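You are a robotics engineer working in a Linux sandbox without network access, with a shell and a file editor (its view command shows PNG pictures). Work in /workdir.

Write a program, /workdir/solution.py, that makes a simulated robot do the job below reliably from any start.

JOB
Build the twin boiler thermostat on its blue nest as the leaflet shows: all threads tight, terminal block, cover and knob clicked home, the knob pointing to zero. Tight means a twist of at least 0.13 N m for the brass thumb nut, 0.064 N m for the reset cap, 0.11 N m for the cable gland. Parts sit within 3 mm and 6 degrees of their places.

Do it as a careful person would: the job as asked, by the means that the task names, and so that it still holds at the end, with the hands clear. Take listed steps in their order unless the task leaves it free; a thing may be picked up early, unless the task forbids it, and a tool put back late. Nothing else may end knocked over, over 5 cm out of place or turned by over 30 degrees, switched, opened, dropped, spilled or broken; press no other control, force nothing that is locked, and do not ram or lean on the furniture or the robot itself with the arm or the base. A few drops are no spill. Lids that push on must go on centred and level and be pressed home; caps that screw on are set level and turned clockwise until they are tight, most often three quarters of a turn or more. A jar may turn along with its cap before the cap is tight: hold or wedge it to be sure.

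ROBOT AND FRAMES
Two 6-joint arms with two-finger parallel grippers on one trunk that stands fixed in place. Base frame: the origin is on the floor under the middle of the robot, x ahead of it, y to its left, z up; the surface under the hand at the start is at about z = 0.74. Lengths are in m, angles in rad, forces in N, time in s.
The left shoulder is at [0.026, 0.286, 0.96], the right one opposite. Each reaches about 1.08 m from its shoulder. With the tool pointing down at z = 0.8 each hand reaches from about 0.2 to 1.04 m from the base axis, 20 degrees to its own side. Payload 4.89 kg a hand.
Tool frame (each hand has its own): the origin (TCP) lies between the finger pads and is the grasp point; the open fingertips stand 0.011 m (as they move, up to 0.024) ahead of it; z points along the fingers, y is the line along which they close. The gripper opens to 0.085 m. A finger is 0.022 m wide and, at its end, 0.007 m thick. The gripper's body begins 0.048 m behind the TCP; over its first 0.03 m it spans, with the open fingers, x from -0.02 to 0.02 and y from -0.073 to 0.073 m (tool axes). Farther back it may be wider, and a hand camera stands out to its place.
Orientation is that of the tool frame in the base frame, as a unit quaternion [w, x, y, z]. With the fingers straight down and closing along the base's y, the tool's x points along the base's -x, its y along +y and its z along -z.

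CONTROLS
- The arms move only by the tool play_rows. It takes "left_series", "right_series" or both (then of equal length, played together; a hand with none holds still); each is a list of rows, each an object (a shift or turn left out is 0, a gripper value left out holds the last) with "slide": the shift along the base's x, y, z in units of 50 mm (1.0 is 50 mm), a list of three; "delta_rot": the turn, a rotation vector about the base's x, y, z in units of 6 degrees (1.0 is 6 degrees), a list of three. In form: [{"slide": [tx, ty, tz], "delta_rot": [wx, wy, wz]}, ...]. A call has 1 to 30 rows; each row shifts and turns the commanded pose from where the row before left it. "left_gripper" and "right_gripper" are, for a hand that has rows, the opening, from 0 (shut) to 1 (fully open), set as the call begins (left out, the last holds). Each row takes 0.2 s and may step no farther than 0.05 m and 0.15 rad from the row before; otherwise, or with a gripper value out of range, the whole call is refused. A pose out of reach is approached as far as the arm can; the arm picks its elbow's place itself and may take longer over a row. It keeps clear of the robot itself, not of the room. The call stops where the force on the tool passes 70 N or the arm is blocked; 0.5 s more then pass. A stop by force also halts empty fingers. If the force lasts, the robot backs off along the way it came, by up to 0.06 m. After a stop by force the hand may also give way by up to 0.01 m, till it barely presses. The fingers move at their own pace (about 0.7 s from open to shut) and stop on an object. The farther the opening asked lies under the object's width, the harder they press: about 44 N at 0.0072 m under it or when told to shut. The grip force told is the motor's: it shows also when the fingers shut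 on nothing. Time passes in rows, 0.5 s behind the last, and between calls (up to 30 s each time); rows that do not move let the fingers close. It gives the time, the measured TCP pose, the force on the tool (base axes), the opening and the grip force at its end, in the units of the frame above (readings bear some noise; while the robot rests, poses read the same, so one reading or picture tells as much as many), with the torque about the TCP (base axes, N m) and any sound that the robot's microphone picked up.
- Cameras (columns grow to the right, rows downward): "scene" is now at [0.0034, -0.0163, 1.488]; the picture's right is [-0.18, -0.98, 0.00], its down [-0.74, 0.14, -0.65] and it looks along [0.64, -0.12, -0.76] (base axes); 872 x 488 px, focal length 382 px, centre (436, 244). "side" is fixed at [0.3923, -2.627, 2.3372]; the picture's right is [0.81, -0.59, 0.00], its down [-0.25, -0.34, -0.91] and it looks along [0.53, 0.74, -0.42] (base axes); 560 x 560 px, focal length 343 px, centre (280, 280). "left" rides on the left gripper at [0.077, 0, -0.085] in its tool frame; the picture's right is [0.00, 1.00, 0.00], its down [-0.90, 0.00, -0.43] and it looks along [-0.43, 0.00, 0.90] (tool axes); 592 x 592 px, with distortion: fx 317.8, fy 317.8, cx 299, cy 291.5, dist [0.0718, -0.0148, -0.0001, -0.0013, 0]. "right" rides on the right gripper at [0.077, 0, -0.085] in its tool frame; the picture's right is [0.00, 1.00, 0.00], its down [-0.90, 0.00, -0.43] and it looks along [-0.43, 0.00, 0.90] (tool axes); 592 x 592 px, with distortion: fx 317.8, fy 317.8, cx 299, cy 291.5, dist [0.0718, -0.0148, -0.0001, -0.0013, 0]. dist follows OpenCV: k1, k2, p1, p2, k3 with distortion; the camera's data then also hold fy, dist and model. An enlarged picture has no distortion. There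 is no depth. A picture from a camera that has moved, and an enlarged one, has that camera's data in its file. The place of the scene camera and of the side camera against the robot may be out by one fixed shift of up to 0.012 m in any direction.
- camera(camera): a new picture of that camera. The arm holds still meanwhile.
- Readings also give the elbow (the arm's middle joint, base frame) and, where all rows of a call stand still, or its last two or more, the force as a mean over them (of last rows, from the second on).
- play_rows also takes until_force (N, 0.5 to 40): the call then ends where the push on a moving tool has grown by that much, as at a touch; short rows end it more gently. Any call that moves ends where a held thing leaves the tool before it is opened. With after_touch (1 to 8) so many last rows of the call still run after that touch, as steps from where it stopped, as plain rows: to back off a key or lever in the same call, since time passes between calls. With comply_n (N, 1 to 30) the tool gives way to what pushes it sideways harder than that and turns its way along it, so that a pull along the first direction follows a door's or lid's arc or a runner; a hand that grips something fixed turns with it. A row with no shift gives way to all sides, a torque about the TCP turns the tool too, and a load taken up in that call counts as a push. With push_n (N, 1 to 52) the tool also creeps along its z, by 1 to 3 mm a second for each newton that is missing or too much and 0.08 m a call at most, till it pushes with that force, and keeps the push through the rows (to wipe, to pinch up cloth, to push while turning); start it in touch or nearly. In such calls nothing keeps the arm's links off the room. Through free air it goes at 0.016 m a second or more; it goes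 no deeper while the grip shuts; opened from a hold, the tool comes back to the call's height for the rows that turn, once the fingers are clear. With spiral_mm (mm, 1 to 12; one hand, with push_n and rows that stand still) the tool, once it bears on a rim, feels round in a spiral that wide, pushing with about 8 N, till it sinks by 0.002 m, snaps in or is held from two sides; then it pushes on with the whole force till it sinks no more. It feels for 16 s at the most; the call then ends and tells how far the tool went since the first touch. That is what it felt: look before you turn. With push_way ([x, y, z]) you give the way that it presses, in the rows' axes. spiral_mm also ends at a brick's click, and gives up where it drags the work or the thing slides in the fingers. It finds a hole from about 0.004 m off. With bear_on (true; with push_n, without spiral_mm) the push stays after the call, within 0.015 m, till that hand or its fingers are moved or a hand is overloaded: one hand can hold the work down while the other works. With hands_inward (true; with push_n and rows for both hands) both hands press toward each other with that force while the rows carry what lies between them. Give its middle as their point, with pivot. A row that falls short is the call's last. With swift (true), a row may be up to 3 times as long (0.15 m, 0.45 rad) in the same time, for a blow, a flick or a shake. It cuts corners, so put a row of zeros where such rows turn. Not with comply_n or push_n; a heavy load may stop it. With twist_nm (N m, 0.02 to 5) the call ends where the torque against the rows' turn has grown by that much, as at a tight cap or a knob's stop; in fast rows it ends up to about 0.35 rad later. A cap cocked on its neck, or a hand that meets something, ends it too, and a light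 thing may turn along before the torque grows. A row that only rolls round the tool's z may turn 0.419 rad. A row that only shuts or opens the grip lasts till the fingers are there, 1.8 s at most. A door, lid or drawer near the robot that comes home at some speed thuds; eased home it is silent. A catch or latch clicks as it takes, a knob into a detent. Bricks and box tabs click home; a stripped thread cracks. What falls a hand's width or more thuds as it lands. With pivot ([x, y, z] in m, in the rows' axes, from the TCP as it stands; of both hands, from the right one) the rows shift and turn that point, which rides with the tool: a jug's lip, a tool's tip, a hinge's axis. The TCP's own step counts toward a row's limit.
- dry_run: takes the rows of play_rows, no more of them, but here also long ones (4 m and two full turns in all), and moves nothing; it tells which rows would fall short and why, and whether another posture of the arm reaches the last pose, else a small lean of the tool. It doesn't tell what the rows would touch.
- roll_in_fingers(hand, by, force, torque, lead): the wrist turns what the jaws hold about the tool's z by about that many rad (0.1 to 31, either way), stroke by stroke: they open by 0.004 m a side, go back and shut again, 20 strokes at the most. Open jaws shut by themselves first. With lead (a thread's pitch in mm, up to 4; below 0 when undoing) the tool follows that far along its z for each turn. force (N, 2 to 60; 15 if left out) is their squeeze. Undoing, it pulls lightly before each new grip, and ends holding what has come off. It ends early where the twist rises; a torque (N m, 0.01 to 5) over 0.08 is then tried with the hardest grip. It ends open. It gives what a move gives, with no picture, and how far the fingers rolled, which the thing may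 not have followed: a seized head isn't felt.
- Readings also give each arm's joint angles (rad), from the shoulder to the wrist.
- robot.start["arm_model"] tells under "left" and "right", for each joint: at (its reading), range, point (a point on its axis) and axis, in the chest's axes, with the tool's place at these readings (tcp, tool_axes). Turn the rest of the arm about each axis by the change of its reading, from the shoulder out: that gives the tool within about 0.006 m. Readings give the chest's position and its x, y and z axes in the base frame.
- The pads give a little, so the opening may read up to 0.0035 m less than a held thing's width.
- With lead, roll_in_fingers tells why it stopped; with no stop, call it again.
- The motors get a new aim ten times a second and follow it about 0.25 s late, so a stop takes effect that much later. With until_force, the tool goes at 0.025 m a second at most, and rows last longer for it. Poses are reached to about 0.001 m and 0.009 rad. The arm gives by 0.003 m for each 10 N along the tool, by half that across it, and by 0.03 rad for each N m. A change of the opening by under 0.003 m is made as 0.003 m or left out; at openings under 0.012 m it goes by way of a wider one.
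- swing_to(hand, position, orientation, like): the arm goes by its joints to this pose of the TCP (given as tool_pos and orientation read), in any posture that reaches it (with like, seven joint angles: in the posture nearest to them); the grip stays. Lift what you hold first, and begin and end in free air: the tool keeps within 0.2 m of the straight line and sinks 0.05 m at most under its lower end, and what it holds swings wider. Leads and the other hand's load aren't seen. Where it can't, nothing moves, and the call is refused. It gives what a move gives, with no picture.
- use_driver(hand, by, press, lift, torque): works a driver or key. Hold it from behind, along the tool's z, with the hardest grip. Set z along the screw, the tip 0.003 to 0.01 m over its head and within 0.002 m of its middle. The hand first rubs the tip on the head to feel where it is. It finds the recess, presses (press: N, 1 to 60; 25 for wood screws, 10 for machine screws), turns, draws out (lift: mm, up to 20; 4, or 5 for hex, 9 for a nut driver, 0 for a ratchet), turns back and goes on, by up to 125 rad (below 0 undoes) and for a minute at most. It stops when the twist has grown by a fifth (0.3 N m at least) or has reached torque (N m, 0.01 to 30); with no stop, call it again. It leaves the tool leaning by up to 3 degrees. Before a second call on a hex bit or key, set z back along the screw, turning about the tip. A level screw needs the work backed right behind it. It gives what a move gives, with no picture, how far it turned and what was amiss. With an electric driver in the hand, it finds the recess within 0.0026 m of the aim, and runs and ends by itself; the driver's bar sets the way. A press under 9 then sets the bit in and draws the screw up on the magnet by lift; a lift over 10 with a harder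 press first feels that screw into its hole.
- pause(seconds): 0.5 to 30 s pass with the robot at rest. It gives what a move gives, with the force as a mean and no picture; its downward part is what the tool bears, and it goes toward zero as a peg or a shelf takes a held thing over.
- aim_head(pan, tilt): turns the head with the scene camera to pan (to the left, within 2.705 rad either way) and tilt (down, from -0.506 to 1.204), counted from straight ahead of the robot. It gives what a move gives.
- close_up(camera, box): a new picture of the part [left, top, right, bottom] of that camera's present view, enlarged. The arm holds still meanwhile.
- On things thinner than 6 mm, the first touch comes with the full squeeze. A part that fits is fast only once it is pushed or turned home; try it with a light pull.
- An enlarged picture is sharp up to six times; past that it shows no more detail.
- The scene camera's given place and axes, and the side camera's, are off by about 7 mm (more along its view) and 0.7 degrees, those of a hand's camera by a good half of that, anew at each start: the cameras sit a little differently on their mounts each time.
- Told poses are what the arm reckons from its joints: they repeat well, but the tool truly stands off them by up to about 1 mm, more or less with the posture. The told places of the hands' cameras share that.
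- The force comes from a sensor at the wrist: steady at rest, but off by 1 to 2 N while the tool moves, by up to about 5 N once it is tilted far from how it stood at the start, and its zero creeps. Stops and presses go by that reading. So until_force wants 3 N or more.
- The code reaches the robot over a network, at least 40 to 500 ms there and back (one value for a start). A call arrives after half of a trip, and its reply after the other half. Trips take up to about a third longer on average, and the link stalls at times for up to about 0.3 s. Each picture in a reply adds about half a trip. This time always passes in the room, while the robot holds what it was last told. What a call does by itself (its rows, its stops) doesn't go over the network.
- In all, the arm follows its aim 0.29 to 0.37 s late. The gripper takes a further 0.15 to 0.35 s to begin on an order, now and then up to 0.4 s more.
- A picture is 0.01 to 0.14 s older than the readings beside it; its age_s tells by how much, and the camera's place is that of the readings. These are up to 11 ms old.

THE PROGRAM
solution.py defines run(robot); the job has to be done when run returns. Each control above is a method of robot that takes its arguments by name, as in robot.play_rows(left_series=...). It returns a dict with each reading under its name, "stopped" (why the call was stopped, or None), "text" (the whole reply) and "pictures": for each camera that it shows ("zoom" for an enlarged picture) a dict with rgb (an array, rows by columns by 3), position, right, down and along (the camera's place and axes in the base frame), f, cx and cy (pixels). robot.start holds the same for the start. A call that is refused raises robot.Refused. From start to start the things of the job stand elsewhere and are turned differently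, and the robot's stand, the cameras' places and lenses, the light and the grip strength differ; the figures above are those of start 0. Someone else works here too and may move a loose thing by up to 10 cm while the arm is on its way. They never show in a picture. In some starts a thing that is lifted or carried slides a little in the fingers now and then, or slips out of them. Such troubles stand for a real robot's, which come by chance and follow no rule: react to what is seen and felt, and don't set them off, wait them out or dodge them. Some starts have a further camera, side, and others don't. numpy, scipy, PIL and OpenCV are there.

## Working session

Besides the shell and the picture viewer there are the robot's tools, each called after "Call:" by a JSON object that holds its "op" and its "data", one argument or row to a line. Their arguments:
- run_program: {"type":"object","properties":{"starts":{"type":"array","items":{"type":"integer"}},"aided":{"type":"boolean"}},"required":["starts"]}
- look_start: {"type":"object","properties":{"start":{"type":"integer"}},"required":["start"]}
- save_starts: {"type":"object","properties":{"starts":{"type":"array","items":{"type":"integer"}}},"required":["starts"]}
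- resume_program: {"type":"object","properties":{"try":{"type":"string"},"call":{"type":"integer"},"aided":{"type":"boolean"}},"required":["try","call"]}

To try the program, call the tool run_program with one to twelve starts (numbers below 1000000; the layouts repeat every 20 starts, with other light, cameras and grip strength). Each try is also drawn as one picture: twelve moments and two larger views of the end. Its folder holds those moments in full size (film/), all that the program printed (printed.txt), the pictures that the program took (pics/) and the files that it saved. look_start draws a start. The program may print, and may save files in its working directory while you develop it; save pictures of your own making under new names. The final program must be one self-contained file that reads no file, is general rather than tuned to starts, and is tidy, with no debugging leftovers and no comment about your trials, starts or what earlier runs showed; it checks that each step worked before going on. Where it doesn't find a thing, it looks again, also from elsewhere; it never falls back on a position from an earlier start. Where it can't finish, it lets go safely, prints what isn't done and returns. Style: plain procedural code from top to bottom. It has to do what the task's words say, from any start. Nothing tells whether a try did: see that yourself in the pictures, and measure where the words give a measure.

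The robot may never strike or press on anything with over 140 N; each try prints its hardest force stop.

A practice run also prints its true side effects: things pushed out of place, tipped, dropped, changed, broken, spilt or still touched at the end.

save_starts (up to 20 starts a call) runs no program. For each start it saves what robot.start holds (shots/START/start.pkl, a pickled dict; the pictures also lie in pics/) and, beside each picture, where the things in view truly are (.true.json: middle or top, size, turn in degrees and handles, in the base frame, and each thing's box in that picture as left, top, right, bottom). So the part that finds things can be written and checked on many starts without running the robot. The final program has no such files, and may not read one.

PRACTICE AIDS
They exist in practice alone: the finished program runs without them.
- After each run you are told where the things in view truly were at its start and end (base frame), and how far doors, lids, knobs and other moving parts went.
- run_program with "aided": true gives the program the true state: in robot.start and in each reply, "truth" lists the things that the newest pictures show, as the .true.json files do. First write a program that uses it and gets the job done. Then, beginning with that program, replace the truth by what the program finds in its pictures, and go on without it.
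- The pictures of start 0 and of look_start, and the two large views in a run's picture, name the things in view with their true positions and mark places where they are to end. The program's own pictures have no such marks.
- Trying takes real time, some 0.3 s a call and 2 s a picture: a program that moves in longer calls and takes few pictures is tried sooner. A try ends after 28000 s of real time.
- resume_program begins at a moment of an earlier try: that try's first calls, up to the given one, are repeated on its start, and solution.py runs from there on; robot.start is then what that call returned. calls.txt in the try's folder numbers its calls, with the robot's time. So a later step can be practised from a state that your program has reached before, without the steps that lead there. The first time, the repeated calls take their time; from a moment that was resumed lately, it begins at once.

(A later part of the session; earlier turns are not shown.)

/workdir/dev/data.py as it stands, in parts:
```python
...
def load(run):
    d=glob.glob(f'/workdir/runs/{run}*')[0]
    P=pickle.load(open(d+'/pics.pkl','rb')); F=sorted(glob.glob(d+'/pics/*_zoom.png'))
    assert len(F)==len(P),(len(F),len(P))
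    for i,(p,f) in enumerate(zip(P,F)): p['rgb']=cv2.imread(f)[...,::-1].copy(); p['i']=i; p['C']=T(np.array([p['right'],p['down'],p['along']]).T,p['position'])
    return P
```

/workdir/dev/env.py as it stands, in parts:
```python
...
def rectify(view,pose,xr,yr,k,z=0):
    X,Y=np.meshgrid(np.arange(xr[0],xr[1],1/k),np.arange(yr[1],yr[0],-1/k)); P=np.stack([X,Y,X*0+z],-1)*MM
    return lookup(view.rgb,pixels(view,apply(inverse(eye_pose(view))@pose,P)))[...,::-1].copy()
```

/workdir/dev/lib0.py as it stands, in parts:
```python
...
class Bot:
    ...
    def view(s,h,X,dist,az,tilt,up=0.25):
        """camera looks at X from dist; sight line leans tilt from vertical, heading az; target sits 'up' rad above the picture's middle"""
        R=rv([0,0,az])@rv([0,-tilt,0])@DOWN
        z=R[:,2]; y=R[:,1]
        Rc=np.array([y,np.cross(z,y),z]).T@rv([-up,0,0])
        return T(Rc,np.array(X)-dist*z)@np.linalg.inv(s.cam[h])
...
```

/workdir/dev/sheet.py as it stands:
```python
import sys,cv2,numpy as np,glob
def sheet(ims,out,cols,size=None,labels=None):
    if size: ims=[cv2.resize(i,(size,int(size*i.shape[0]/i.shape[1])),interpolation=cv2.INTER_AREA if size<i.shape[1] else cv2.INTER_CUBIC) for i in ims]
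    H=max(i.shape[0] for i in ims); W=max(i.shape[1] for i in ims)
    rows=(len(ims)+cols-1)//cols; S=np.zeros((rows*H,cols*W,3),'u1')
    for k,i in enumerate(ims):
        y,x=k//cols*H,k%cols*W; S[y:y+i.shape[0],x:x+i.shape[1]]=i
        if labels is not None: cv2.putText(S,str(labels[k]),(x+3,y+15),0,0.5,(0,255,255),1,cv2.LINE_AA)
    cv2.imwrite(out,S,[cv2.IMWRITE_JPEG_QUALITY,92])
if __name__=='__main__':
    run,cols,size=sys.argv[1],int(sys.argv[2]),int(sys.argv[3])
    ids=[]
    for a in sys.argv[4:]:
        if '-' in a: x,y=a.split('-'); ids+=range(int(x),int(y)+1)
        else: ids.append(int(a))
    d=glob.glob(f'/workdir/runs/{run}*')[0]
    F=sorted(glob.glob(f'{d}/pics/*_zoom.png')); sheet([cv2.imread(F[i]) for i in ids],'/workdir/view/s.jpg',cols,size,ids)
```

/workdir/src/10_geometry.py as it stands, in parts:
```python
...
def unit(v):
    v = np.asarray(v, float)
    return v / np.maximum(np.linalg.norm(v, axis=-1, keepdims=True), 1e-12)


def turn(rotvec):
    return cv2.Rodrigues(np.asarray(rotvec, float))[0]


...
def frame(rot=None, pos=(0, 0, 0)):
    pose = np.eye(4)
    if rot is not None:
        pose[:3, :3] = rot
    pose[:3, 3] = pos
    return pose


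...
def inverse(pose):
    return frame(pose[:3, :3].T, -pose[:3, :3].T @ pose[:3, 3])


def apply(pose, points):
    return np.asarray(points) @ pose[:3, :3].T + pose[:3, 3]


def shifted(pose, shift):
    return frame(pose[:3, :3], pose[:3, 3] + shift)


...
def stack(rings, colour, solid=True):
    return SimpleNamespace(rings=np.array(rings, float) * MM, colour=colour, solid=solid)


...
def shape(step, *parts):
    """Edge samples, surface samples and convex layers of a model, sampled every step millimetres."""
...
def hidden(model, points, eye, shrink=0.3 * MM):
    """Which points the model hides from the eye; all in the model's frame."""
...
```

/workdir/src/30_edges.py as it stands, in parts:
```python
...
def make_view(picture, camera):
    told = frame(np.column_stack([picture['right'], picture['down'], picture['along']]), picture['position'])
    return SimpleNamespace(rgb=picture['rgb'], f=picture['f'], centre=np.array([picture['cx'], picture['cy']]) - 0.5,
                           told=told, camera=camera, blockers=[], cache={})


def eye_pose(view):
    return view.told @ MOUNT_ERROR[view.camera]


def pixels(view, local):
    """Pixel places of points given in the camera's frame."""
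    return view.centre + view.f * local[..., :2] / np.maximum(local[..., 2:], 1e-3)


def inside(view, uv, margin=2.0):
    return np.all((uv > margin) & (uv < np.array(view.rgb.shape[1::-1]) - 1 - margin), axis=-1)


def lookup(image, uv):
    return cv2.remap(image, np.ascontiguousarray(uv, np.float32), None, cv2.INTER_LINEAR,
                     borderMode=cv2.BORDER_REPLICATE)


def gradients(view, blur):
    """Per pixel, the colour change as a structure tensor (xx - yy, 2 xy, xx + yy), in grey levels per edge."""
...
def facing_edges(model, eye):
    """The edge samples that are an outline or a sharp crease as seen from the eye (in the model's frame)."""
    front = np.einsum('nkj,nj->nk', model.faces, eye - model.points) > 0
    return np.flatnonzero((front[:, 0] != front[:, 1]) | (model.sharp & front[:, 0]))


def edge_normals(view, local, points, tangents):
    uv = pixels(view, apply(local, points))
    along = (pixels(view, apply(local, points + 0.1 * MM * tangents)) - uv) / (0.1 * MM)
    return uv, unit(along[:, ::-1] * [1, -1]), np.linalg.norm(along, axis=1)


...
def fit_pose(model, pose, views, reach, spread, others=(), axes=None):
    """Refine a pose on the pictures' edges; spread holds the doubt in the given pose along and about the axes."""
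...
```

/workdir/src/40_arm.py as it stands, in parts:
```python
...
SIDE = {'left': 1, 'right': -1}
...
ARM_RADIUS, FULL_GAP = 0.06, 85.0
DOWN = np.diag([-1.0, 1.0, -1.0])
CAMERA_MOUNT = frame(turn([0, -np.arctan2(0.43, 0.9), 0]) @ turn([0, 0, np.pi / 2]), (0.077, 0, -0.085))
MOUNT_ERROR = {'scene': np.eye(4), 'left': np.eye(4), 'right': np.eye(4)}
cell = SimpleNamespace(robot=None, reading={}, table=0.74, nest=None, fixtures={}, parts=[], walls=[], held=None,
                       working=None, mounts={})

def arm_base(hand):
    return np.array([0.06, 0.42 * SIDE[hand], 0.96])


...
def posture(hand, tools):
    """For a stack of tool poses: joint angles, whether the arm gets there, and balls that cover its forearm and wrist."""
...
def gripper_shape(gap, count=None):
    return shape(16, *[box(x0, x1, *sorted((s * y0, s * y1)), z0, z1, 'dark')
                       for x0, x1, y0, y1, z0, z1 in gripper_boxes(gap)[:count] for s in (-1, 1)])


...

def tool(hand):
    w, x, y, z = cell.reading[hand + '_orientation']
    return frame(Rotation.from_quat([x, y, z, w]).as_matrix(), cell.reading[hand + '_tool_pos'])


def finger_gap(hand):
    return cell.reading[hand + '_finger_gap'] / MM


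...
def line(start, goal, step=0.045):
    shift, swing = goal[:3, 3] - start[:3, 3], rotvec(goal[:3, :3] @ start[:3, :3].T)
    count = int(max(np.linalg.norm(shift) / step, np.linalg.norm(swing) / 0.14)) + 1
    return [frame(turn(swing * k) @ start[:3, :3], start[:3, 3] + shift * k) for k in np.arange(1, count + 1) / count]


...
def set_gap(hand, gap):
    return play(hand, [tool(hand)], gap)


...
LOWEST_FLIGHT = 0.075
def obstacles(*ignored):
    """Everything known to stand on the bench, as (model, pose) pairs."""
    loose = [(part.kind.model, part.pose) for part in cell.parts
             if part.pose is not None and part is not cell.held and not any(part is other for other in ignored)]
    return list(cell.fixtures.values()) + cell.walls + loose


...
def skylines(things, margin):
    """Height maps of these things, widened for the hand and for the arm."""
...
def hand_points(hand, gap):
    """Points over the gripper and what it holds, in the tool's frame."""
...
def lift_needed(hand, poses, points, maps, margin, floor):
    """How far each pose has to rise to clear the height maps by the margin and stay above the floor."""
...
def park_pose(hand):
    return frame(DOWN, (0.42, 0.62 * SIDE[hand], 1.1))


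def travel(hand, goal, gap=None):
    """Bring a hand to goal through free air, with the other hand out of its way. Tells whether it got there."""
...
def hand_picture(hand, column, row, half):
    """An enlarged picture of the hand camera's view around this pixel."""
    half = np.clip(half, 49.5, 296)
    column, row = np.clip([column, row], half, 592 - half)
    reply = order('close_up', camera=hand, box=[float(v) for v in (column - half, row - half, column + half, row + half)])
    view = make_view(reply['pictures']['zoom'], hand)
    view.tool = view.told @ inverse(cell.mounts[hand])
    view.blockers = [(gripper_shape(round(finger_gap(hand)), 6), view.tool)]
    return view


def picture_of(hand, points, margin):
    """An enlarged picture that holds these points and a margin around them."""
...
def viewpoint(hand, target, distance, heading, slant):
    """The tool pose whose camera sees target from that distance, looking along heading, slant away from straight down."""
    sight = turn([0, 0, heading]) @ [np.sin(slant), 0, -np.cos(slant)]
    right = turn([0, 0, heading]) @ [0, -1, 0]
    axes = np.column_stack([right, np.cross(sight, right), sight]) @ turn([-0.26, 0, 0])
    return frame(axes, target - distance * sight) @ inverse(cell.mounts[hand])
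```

```bash
cd /workdir; python3 - <<'E'
s=open('src/40_arm.py').read()
s=s.replace("working=None, mounts={})","working=None, drift={hand: np.zeros(3) for hand in SIDE})")
s=s.replace("cell.mounts[hand]","CAMERA_MOUNT")
s=s.replace("CAMERA_MOUNT = frame(turn([0, -np.arctan2(0.43, 0.9), 0])","CAMERA_MOUNT = frame(turn([0, -np.radians(25.5), 0])")
s=s.replace("""def tool(hand):
    w, x, y, z = cell.reading[hand + '_orientation']
    return frame(Rotation.from_quat([x, y, z, w]).as_matrix(), cell.reading[hand + '_tool_pos'])
""","""def tool(hand):
    \"\"\"The tool's pose, brought in line with the place last told for its camera.\"\"\"
    w, x, y, z = cell.reading[hand + '_orientation']
    return frame(Rotation.from_quat([x, y, z, w]).as_matrix(), cell.reading[hand + '_tool_pos'] + cell.drift[hand])
""")
s=s.replace("""    view.blockers = [(gripper""","""    cell.drift[hand] = cell.drift[hand] + view.tool[:3, 3] - tool(hand)[:3, 3]
    view.blockers = [(gripper""")
open('src/40_arm.py','w').write(s)
E
cat > src/50_find.py <<'E'


# ---------------------------------------------------------------- searching pictures for a model

DIRECTIONS = 8


def edge_maps(view, slack):
    """For each direction of edge, how clearly one runs within slack pixels; shrunk by half the slack."""
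    if ('edges', slack) not in view.cache:
        tensor, size, maps = gradients(view, 0.8 if slack <= 2 else 1.5), 2 * slack + 1, []
        for a in 2 * np.pi * np.arange(DIRECTIONS) / DIRECTIONS:
            power = np.maximum(tensor @ np.float32([1.8 * np.cos(a), 1.8 * np.sin(a), -0.8]), 0)
            clear = cv2.dilate(power / (power + 15 ** 2), np.ones((size - 2, size - 2)))[::slack // 2, ::slack // 2]
            maps.append(cv2.blur(clear, (3, 3)) - 0.5 * cv2.blur(clear, (15, 15)))
        view.cache['edges', slack] = np.array(maps, np.float16)
    return view.cache['edges', slack]


def colour_maps(view):
    if 'colours' not in view.cache:
        soft = np.log(cv2.blur(view.rgb, (2, 2))[::2, ::2].astype(np.float32) + 8)
        view.cache['colours'] = {'blue': np.clip((soft[..., 2] - soft[..., 0] - 0.3) * 4, 0, 1)}
    return view.cache['colours']


def find_nest(view):
    x, y = np.meshgrid(np.arange(0.2, 1.2, 0.004), np.arange(-0.9, 0.9, 0.004))
    places = np.stack([x, y, 0 * x + cell.table + 0.02], axis=-1)
    uv = pixels(view, apply(inverse(eye_pose(view)), places))
    blue = lookup(colour_maps(view)['blue'], uv / 2) * inside(view, uv)
    density = cv2.GaussianBlur(blue, (0, 0), 8) - cv2.GaussianBlur(blue, (0, 0), 24)
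    results = []
    for _ in range(3):
        seed = places.reshape(-1, 3)[density.argmax()] * [1, 1, 0] + cell.table * UP
        density[np.linalg.norm(places - seed, axis=-1) < 0.15] = -1
        shifts = np.array([(a, b, 0) for a in np.arange(-50, 51, 5) for b in np.arange(-50, 51, 5)]) * MM
        tries = []
        for yaw in np.radians(np.arange(-170, -10, 4)):
            pose = frame(turn([0, 0, yaw]), seed)
            local = inverse(eye_pose(view)) @ pose
            eye = inverse(local)[:3, 3]
            chosen = facing_edges(NEST, eye)[::4]
            chosen = chosen[~hidden(NEST, NEST.points[chosen], eye)]
            _, normals, _ = edge_normals(view, local, NEST.points[chosen], NEST.tangents[chosen])
            bins = np.round(np.arctan2(normals[:, 1], normals[:, 0]) / np.pi * DIRECTIONS).astype(int) % DIRECTIONS
            moved = (shifts @ eye_pose(view)[:3, :3])[:, None]
            maps = edge_maps(view, 2)
            uv = np.clip(pixels(view, apply(local, NEST.points[chosen]) + moved).round().astype(int), 0, np.array(maps.shape[:0:-1]) - 1)
            score = maps[bins, uv[..., 1], uv[..., 0]].astype(np.float32).mean(axis=1)
            score += lookup(colour_maps(view)['blue'], pixels(view, apply(local, NEST.skin[::40]) + moved) / 2).mean(axis=1)
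            tries.append((score.max(), shifted(pose, shifts[score.argmax()])))
        rough, pose = max(tries, key=lambda t: t[0])
        pose, score = fit_pose(NEST, pose, [view], 8 * MM, [0.01, 0.01, 0.0001, 0.001, 0.001, 0.05])
        results.append((rough + score, pose))
    return max(results, key=lambda t: t[0])
E
export OMP_NUM_THREADS=1 OPENBLAS_NUM_THREADS=1; cat > /tmp/a.py <<'E'
exec(open('/workdir/dev/env.py').read())
out={}; ims=[]
for s in range(20):
    st=pickle.load(open(f'shots/{s}/start.pkl','rb')); v=make_view(st['pictures']['scene'],'scene')
    sc,P=find_nest(v); out[s]=P; print(s,P[:3,3],np.degrees(np.arctan2(P[1,0],P[0,0])).round(1),round(sc,2))
    im=rectify(v,P,(-700,700),(-300,560),.45)
    for x in range(-600,700,200): cv2.line(im,(int((x+700)*.45),0),(int((x+700)*.45),400),(255,255,0),1)
    for y in range(-200,560,200): cv2.line(im,(0,int((560-y)*.45)),(700,int((560-y)*.45)),(255,255,0),1)
    ims.append(im)
pickle.dump(out,open('keep/nests.pkl','wb'))
sheet(ims,'view/s.jpg',4,500,list(range(20)))
E
time python3 /tmp/a.py
```

```text
0 [ 0.681 -0.101  0.74 ] -91.0 1.95
1 [ 0.612 -0.052  0.74 ] -89.0 1.98
2 [ 0.662 -0.053  0.74 ] -90.1 1.94
3 [ 0.624 -0.056  0.74 ] -90.1 1.82
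4 [ 0.732 -0.048  0.74 ] -89.8 1.96
5 [0.635 0.055 0.74 ] -90.6 2.03
6 [0.639 0.052 0.74 ] -91.1 1.62
7 [ 0.626 -0.05   0.74 ] -90.0 2.07
8 [0.619 0.065 0.74 ] -90.6 1.97
9 [ 0.722 -0.098  0.74 ] -89.8 1.56
10 [ 0.678 -0.037  0.74 ] -89.6 1.9
11 [ 0.724 -0.053  0.74 ] -91.1 1.62
12 [ 0.627 -0.468  0.74 ] -133.8 2.02
13 [0.616 0.008 0.74 ] -89.7 1.88
14 [ 0.747 -0.048  0.74 ] -90.4 1.97
15 [0.778 0.115 0.74 ] -90.1 1.95
16 [ 0.779 -0.098  0.74 ] -90.7 1.97
17 [ 0.728 -0.076  0.74 ] -90.2 1.92
18 [0.711 0.016 0.74 ] -89.8 1.89
19 [ 0.717 -0.016  0.74 ] -89.2 1.89
real	0m56.743s
user	0m55.285s
sys	0m3.172s
```

View /workdir/view/s.jpg

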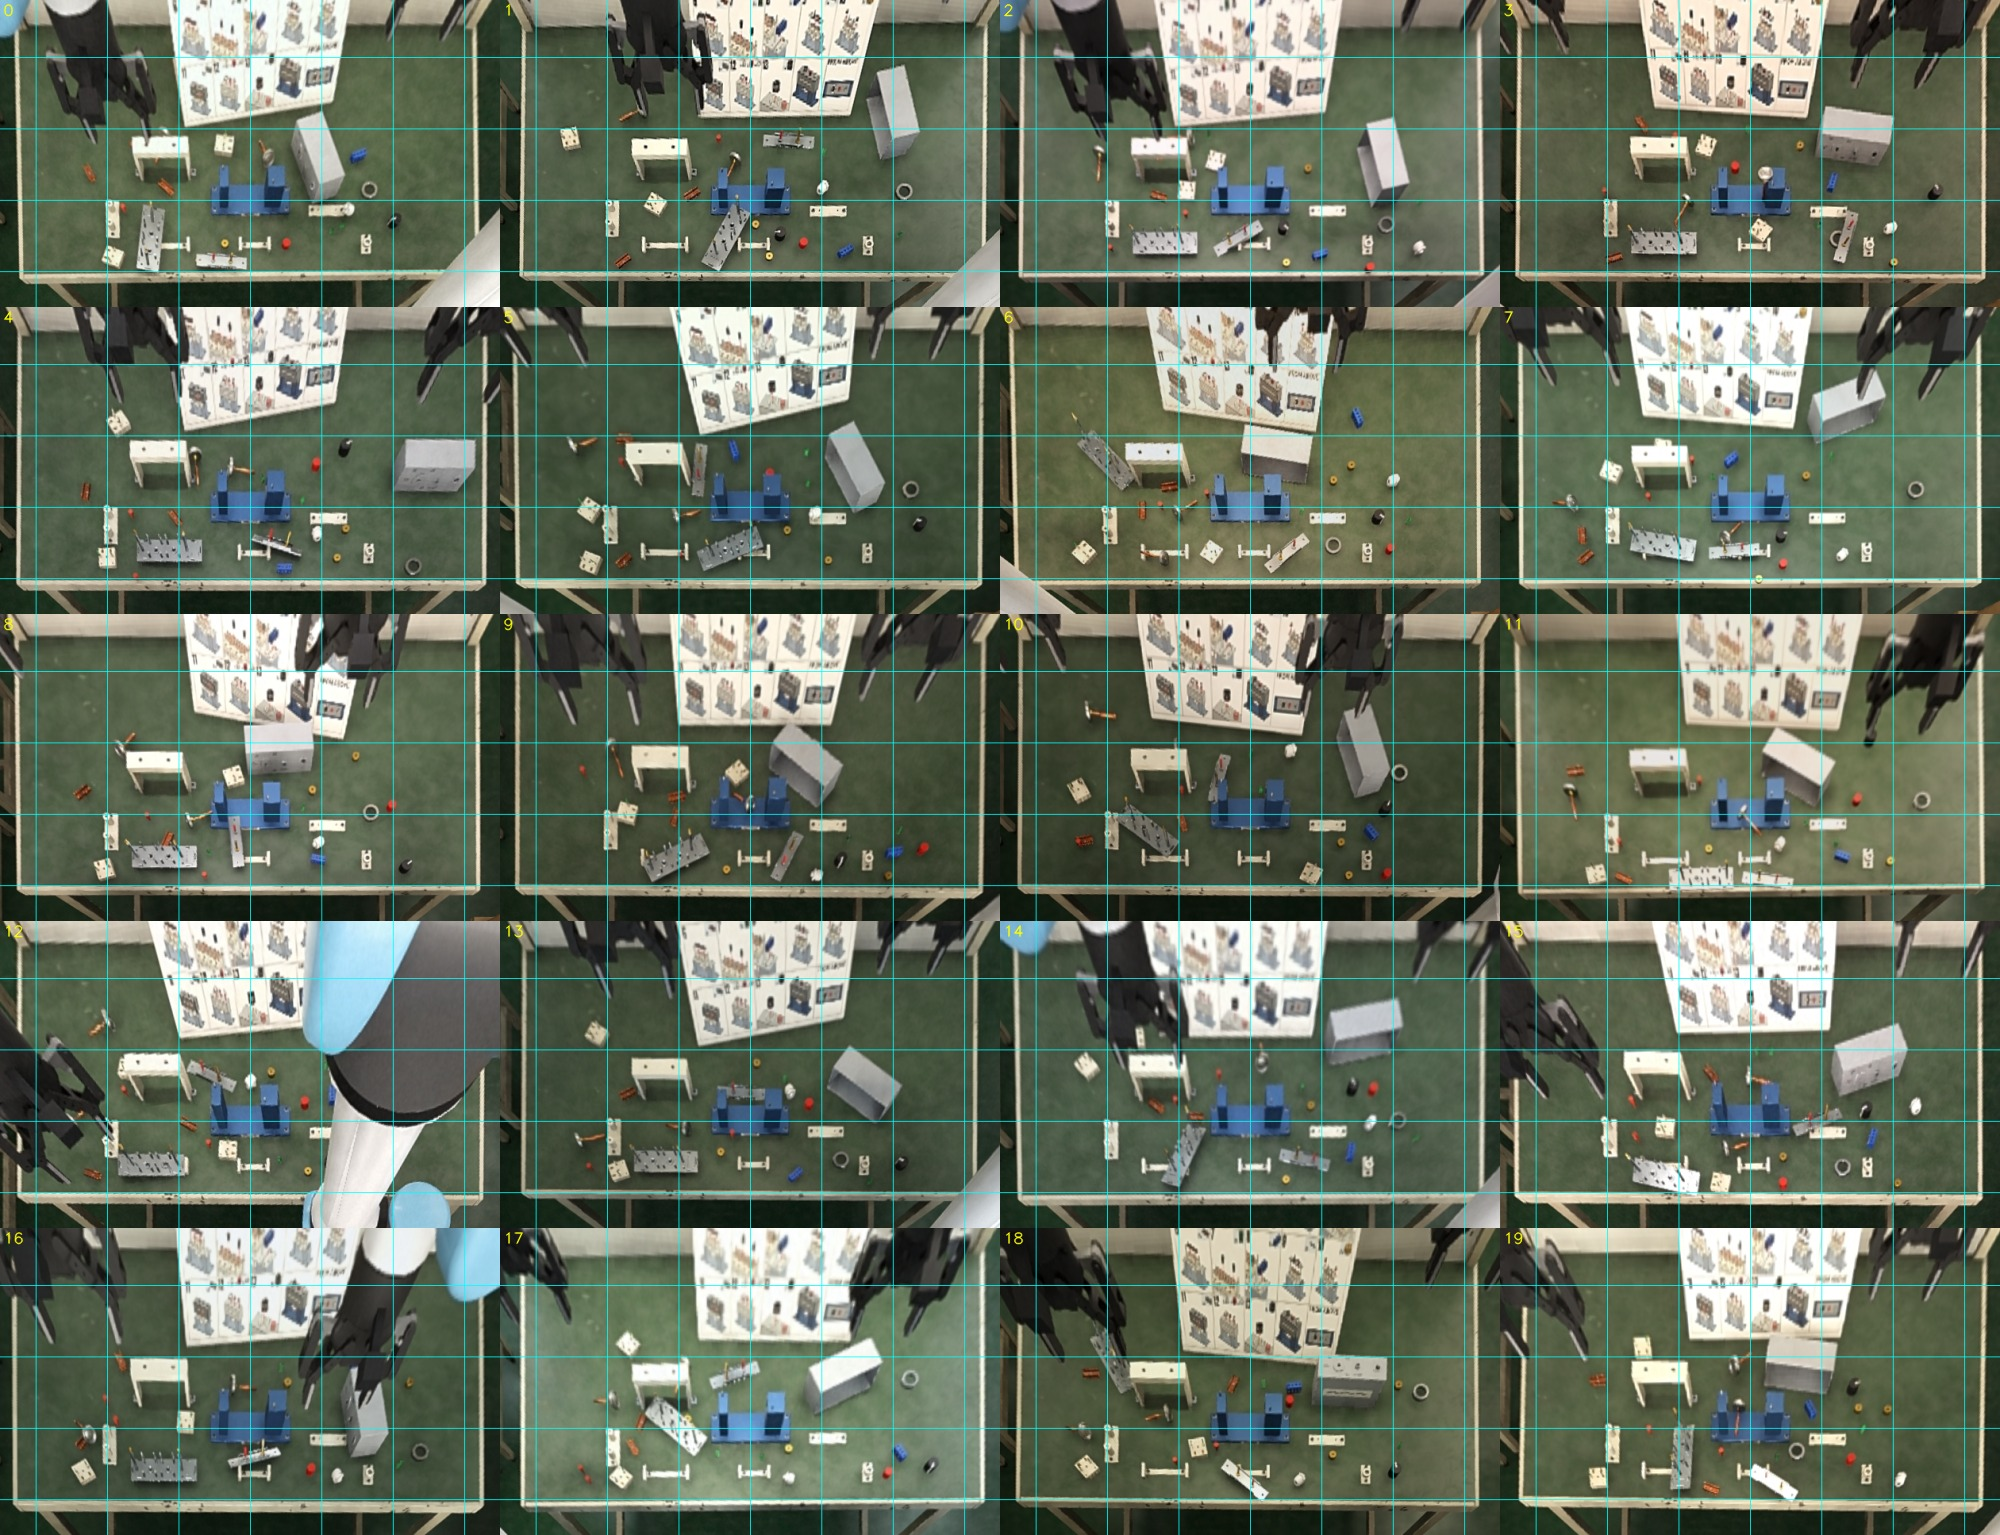

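```bash
cd /workdir; df -h . | tail -1; mkdir -p keep/survey; cat > solution.py <<'E'
exec(open('/workdir/dev/env.py').read())
def run(robot):
    t0=time.time(); cell.robot=robot; cell.reading=dict(robot.start); start=os.getcwd().split('start')[-1]
    views=[]; truth={}
    real=robot.close_up
    def keep(v,tag):
        v.tag=tag; v.gap=finger_gap(v.camera) if v.camera in SIDE else 0; views.append(v)
    global order
    base=order
    def order(name,**a):
        r=base(name,**a); tr=r.get('truth') or []
        for t in (tr['things'] if isinstance(tr,dict) else tr):
            if 'centre' in t: truth[t['name'],tuple(t['centre'])]=t
            else: truth[t['name'],0]=t
        if r.get('stopped'): print('STOP',r['stopped'])
        return r
    v=make_view(robot.start['pictures']['scene'],'scene'); keep(v,'start')
    sc,N=find_nest(v); cell.nest=N; yaw=np.arctan2(N[1,0],N[0,0])
    cell.fixtures={k:(m,N@p) for k,(m,p) in FIXTURES.items()}
    cell.walls=[(shape(12,box(-640,640,485,500,0,700,'white')),N),(shape(12,box(-230,290,200,300,0,130,'white'),box(-230,290,250,400,0,300,'white')),N)]
    for h in SIDE: travel(h,park_pose(h))
    cell.working=None
    keep(make_view(order('camera',camera='scene')['pictures']['scene'],'scene'),'parked')
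    u=pixels(v,apply(inverse(v.told)@N,np.array([.03,.2,.1])))
    keep(make_view(order('close_up',camera='scene',box=[float(x) for x in (u[0]-180,max(0,u[1]-110),u[0]+180,max(0,u[1]-110)+202)])['pictures']['zoom'],'scene'),'leaflet')
    S=[(x,20,0) for x in (-400,-150,100,350)]+[(x,-40,90) for x in (330,0,-350)]+[(x,20,180) for x in (-400,-150,100,350)]
    def goal(h,x,y,a,d=.385,sl=32,z=0): return viewpoint(h,apply(N,np.array([x,y,z])*MM),d,yaw+np.radians(a),np.radians(sl))
    def able(h,G): return posture(h,G[None])[1][0]
    plan={h:[] for h in SIDE}
    for s in S:
        hs=[h for h in (('left','right') if s[0]<0 else ('right','left')) if able(h,goal(h,*s))]
        if hs: plan[hs[0]].append(s)
        else: print('unreachable',s)
    for h in SIDE:
        for a in (0,90,180):
            for s in [s for s in plan[h] if s[2]==a]:
                if not travel(h,goal(h,*s),85): print('no travel',h,s); continue
                for c in (158,434): keep(hand_picture(h,c,206,158),'survey')
            for x,y in ((0,0),(-236,78)):
                G=goal(h,x,y,a,.27,35,40)
                if able(h,G) and travel(h,G):
                    keep(picture_of(h,apply(N,np.array([[x+dx,y+dy,z] for dx in(-110,110) for dy in(-40,40) for z in(0,80)])*MM),.01),'near'); break
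        for g in (40,12):
            set_gap(h,g); keep(picture_of(h,apply(tool(h),np.array([[0,-g/2-12,20],[0,g/2+12,20],[11,0,-18],[-11,0,24]])*MM),.004),'fingers')
        set_gap(h,85)
    for v in views: v.png=cv2.imencode('.jpg',v.rgb[...,::-1],[cv2.IMWRITE_JPEG_QUALITY,98,cv2.IMWRITE_JPEG_SAMPLING_FACTOR,cv2.IMWRITE_JPEG_SAMPLING_FACTOR_444])[1]; v.rgb=None; v.cache={}; v.blockers=[]
    pickle.dump(dict(views=views,nest=N,truth=list(truth.values())),open(f'/workdir/keep/survey/{start}.pkl','wb'))
    print(len(views),len(truth),'real',time.time()-t0,'sim',order('pause',seconds=.5)['t'])
E
```

```text
/dev/vda        252G  1.7G   80G   3% /
```

Call:
{"op": "run_program", "data": {
  "starts": [12,16],
  "aided": true
}}

```text
start 12: the program ran to its end; ended at 77 s after 52 calls; force stops 0; side effects: none; picture: runs/006_start12/film.png
truly, at the start (base frame, m): thermostat chassis middle [0.713, -0.194, 0.782], turned 48.0 degrees; bulb sensor middle [0.949, -0.148, 0.751], turned -154.0 degrees; ceramic switch deck middle [0.951, -0.334, 0.755], turned 126.0 degrees; push pin middle [0.643, -0.344, 0.75], turned 104.0 degrees; copper contact blade middle [0.73, -0.344, 0.744], turned -165.0 degrees; return spring middle [0.48, -0.454, 0.747], turned -94.0 degrees; bulb sensor middle [1.082, -0.357, 0.751], turned -27.0 degrees; ceramic switch deck middle [0.6, -0.372, 0.755], turned -48.0 degrees; push pin middle [0.906, -0.282, 0.75], turned 47.0 degrees; copper contact blade middle [0.819, -0.059, 0.744], turned -154.0 degrees; return spring middle [0.576, -0.728, 0.747], turned 62.0 degrees; spindle bridge middle [0.78, -0.485, 0.758], turned 20.0 degrees; dial bezel middle [0.301, -0.712, 0.744], turned -122.0 degrees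; terminal block middle [0.504, -0.68, 0.748], turned -135.0 degrees; brass thumb nut middle [0.402, -0.487, 0.745], turned 89.0 degrees; brass thumb nut middle [0.666, -0.606, 0.745], turned -54.0 degrees
truly, at the end (base frame, m): thermostat chassis middle [0.713, -0.194, 0.782], turned 48.0 degrees; bulb sensor middle [0.949, -0.148, 0.751], turned -154.0 degrees; ceramic switch deck middle [0.951, -0.334, 0.755], turned 126.0 degrees; push pin middle [0.643, -0.344, 0.75], turned 104.0 degrees; copper contact blade middle [0.73, -0.344, 0.744], turned -165.0 degrees; return spring middle [0.48, -0.454, 0.747], turned -94.0 degrees; bulb sensor middle [1.082, -0.357, 0.751], turned -27.0 degrees; ceramic switch deck middle [0.6, -0.372, 0.755], turned -48.0 degrees; push pin middle [0.906, -0.282, 0.75], turned 47.0 degrees; copper contact blade middle [0.819, -0.059, 0.744], turned -154.0 degrees; spindle bridge middle [0.78, -0.485, 0.758], turned 20.0 degrees; dial bezel middle [0.301, -0.712, 0.744], turned -122.0 degrees; terminal block middle [0.504, -0.68, 0.748], turned -135.0 degrees; brass thumb nut middle [0.402, -0.487, 0.745], turned 89.0 degrees; brass thumb nut middle [0.666, -0.606, 0.745], turned -54.0 degrees; thermostat cover middle [0.359, -0.84, 0.769], turned 23.0 degrees
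unreachable (-400, 20, 0)
unreachable (-150, 20, 0)
28 16 real 161.48975253105164 sim 77.0

start 16: the program ran to its end; ended at 116 s after 62 calls; force stops 0; side effects: none; picture: runs/006_start16/film.png
truly, at the start (base frame, m): thermostat chassis middle [0.645, 0.135, 0.783], turned -90.0 degrees; bulb sensor middle [0.758, 0.353, 0.751], turned -36.0 degrees; ceramic switch deck middle [0.645, 0.354, 0.755], turned -59.0 degrees; push pin middle [0.776, 0.262, 0.75], turned -161.0 degrees; copper contact blade middle [0.729, 0.354, 0.744], turned -42.0 degrees; return spring middle [0.669, -0.508, 0.747], turned -115.0 degrees; bulb sensor middle [0.872, -0.08, 0.751], turned -164.0 degrees; ceramic switch deck middle [0.783, 0.076, 0.755], turned -94.0 degrees; push pin middle [0.832, 0.289, 0.75], turned 107.0 degrees; copper contact blade middle [0.949, 0.254, 0.744], turned 23.0 degrees; return spring middle [0.931, -0.184, 0.747], turned 126.0 degrees; spindle bridge middle [0.691, -0.107, 0.763], turned 104.0 degrees; dial bezel middle [0.704, -0.567, 0.744], turned 0.0 degrees; terminal block middle [0.933, -0.384, 0.748], turned -88.0 degrees; brass thumb nut middle [0.891, -0.537, 0.745], turned -151.0 degrees; brass thumb nut middle [0.889, -0.201, 0.745], turned 53.0 degrees
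truly, at the end (base frame, m): thermostat chassis middle [0.645, 0.135, 0.783], turned -90.0 degrees; bulb sensor middle [0.758, 0.353, 0.751], turned -36.0 degrees; ceramic switch deck middle [0.645, 0.354, 0.755], turned -59.0 degrees; push pin middle [0.776, 0.262, 0.75], turned -161.0 degrees; copper contact blade middle [0.729, 0.354, 0.744], turned -42.0 degrees; bulb sensor middle [0.872, -0.08, 0.751], turned -164.0 degrees; ceramic switch deck middle [0.783, 0.076, 0.755], turned -94.0 degrees; push pin middle [0.832, 0.289, 0.75], turned 107.0 degrees; copper contact blade middle [0.949, 0.254, 0.744], turned 23.0 degrees; return spring middle [0.931, -0.184, 0.747], turned 126.0 degrees; spindle bridge middle [0.691, -0.107, 0.763], turned 104.0 degrees; dial bezel middle [0.704, -0.567, 0.744], turned 0.0 degrees; terminal block middle [0.933, -0.384, 0.748], turned -88.0 degrees; brass thumb nut middle [0.891, -0.537, 0.745], turned -151.0 degrees; brass thumb nut middle [0.889, -0.201, 0.745], turned 53.0 degrees; thermostat cover middle [0.785, -0.395, 0.769], turned -171.0 degrees
33 16 real 233.59276223182678 sim 116.0
```

```bash
cd /workdir; ls -la keep/survey runs; cat runs/006_start16/calls.txt | cut -c1-200 | head -70
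```

```text
keep/survey:
total 10124
drwxr-xr-x 2 agent agent    4096 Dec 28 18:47 .
drwxr-xr-x 5 agent agent    4096 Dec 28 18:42 ..
-rw-r--r-- 1 agent agent 4832577 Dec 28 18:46 12.pkl
-rw-r--r-- 1 agent agent 5525197 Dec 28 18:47 16.pkl

runs:
total 32
drwxr-xr-x  8 agent agent 4096 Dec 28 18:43 .
drwxr-xr-x 10 agent agent 4096 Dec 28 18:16 ..
drwxr-xr-x  3 agent agent 4096 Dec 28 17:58 002_start0
drwxr-xr-x  4 agent agent 4096 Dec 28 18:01 003_start0
drwxr-xr-x  4 agent agent 4096 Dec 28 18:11 004_start0
drwxr-xr-x  4 agent agent 4096 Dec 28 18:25 005_start0
drwxr-xr-x  4 agent agent 4096 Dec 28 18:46 006_start12
drwxr-xr-x  4 agent agent 4096 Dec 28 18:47 006_start16
1 6.6 s play_rows
2 8.0 s play_rows
3 11.2 s play_rows
4 11.4 s camera
5 11.9 s close_up
6 15.9 s play_rows
7 16.1 s close_up
8 16.6 s close_up
9 19.3 s play_rows
10 19.6 s close_up
11 20.0 s close_up
12 22.5 s play_rows
13 22.8 s close_up
14 23.2 s close_up
15 24.9 s play_rows
16 25.2 s close_up
17 32.4 s play_rows
18 35.0 s play_rows
19 35.2 s close_up
20 37.1 s play_rows
21 37.4 s close_up
22 39.1 s play_rows
23 39.4 s close_up
24 41.7 s play_rows
25 47.5 s play_rows
26 51.3 s play_rows
27 51.6 s close_up
28 52.0 s close_up
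29 59.2 s play_rows
30 61.5 s play_rows
31 61.8 s close_up
32 62.3 s close_up
33 69.4 s play_rows
34 73.6 s play_rows
35 73.9 s close_up
36 74.3 s close_up
37 77.4 s play_rows
38 77.7 s close_up
39 78.1 s close_up
40 81.3 s play_rows
41 81.5 s close_up
42 88.7 s play_rows
43 91.3 s play_rows
44 91.5 s close_up
45 91.9 s close_up
46 95.4 s play_rows
47 95.7 s close_up
48 96.1 s close_up
49 98.6 s play_rows
50 98.9 s close_up
51 99.3 s close_up
52 101.9 s play_rows
53 102.1 s close_up
54 102.6 s close_up
55 106.6 s play_rows
56 106.9 s close_up
57 109.9 s play_rows
58 110.2 s close_up
59 111.9 s play_rows
60 112.2 s close_up
61 114.5 s play_rows
62 116.0 s pause
```

```bash
cd /workdir; cat >> dev/env.py <<'E'
def load_survey(s):
    d=pickle.load(open(f'/workdir/keep/survey/{s}.pkl','rb'))
    for i,v in enumerate(d['views']):
        v.rgb=cv2.imdecode(v.png,1)[...,::-1].copy(); v.i=i
        if v.camera in SIDE: v.blockers=[(gripper_shape(round(v.gap),6),v.tool)]
    return d
E
export OMP_NUM_THREADS=1 OPENBLAS_NUM_THREADS=1; cat > /tmp/a.py <<'E'
exec(open('/workdir/dev/env.py').read())
d=load_survey(16); V=d['views'][1:]
sheet([v.rgb[...,::-1] for v in V],'view/s.jpg',7,285,[f'{v.i} {v.camera[0]} {v.tag}' for v in V])
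print([v.rgb.shape for v in V[:3]])
E
python3 /tmp/a.py
```

```text
[(488, 872, 3), (488, 872, 3), (592, 592, 3)]
```

View /workdir/view/s.jpg

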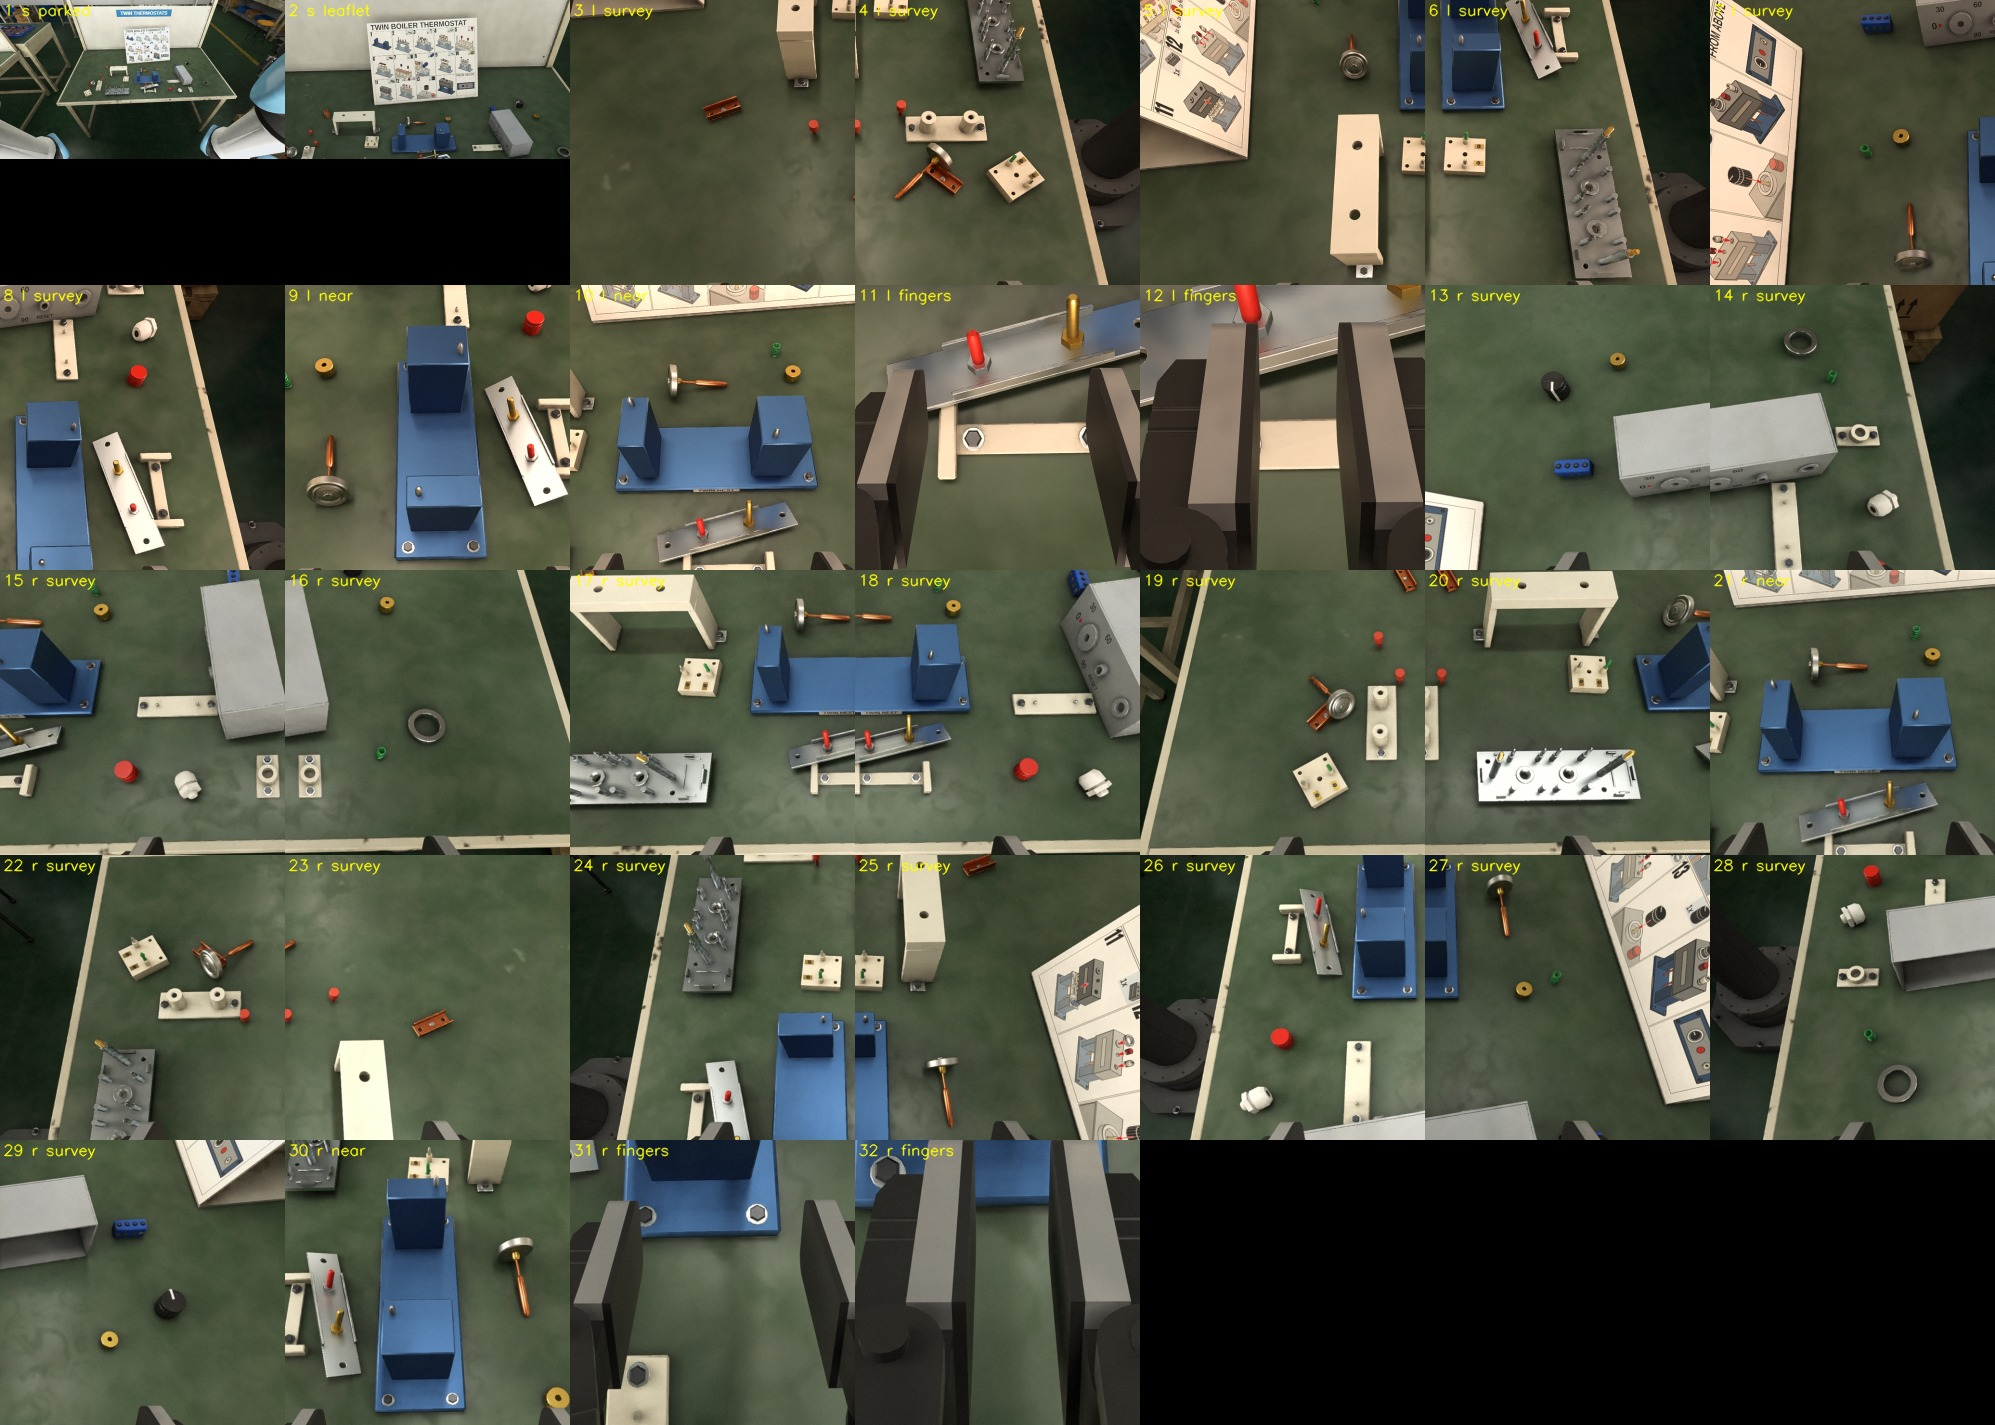

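```bash
cd /workdir; python3 - <<'E'
s=open('src/40_arm.py').read()
s+='''

def good_viewpoint(hand, target, distance, heading, slant):
    """The first of some viewpoints near the one asked for that the arm gets to without touching anything."""
    changes = [(1, 0, 0, 0), (1, 0, -0.17, 0), (1.15, 0, -0.17, 0), (1, 0.45, -0.1, 0), (1, -0.45, -0.1, 0), (0.88, 0, -0.17, 0),
               (1, 0, -0.17, 0.08), (1, 0.45, -0.1, 0.08), (1, -0.45, -0.1, 0.08), (1.3, 0, -0.3, 0)]
    home = unit((arm_base(hand) - target) * [1, 1, 0])
    poses = np.array([viewpoint(hand, target + nearer * home, distance * scale, heading + swing, slant + tip)
                      for scale, swing, tip, nearer in changes])
    clear = lift_needed(hand, poses, hand_points(hand, FULL_GAP), skylines(obstacles(), 0.02), 0.02, cell.table + LOWEST_FLIGHT) == 0
    good = np.flatnonzero(posture(hand, poses)[1] & clear)
    return poses[good[0]] if len(good) else None
'''
open('src/40_arm.py','w').write(s)
s=open('solution.py').read()
s=s.replace("return viewpoint(h,","return good_viewpoint(h,").replace("return posture(h,G[None])[1][0]","return G is not None")
s=s.replace("open(f'/workdir/keep/survey/{start}.pkl'","open(f'/workdir/keep/survey/{int(start)%20}.pkl'")
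s=s.replace("for g in (40,12):","for g in (30,):").replace("        set_gap(h,85)\n","")
s=s.replace("    for h in SIDE: travel(h,park_pose(h))\n    cell.working=None\n","    cell.working='right'\n").replace("    keep(make_view(order('camera',camera='scene')['pictures']['scene'],'scene'),'parked')\n","")
open('solution.py','w').write(s)
E
cat > /tmp/a.py <<'E'
exec(open('/workdir/dev/env.py').read())
Ns=pickle.load(open('keep/nests.pkl','rb'))
S=[(x,20,0) for x in (-400,-150,100,350)]+[(x,-40,90) for x in (330,0,-350)]+[(x,20,180) for x in (-400,-150,100,350)]
for s,N in Ns.items():
    yaw=np.arctan2(N[1,0],N[0,0]); cell.fixtures={k:(m,N@p) for k,(m,p) in FIXTURES.items()}
    print(s,' '.join(''.join(h[0] for h in SIDE if good_viewpoint(h,apply(N,np.array([x,y,0])*MM),.385,yaw+np.radians(a),np.radians(32)) is not None).ljust(2,'-') for x,y,a in S))
E
python3 /tmp/a.py
```

```text
0 l- lr lr lr lr lr lr lr lr r- r-
1 l- lr lr lr lr lr lr lr lr r- r-
2 l- lr lr lr lr lr lr lr lr r- r-
3 l- lr lr lr lr lr lr lr lr r- r-
4 l- l- lr lr lr lr lr lr lr r- r-
5 l- l- lr lr lr lr lr lr lr lr r-
6 l- l- lr lr lr lr lr lr lr lr r-
7 l- lr lr lr lr lr lr lr lr r- r-
8 l- l- lr lr lr lr lr lr lr lr r-
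9 l- lr lr lr lr lr lr lr lr r- r-
10 l- l- lr lr lr lr lr lr lr r- r-
11 l- l- lr lr lr lr lr lr lr r- r-
12 -- lr lr lr l- lr lr lr r- r- r-
13 l- l- lr lr lr lr lr lr lr lr r-
14 l- l- lr lr lr lr lr lr lr r- r-
15 l- l- lr lr lr lr lr lr lr lr r-
16 l- l- lr lr lr lr lr lr lr r- r-
17 l- l- lr lr lr lr lr lr lr r- r-
18 l- l- lr lr lr lr lr lr lr r- r-
19 l- l- lr lr lr lr lr lr lr r- r-
```

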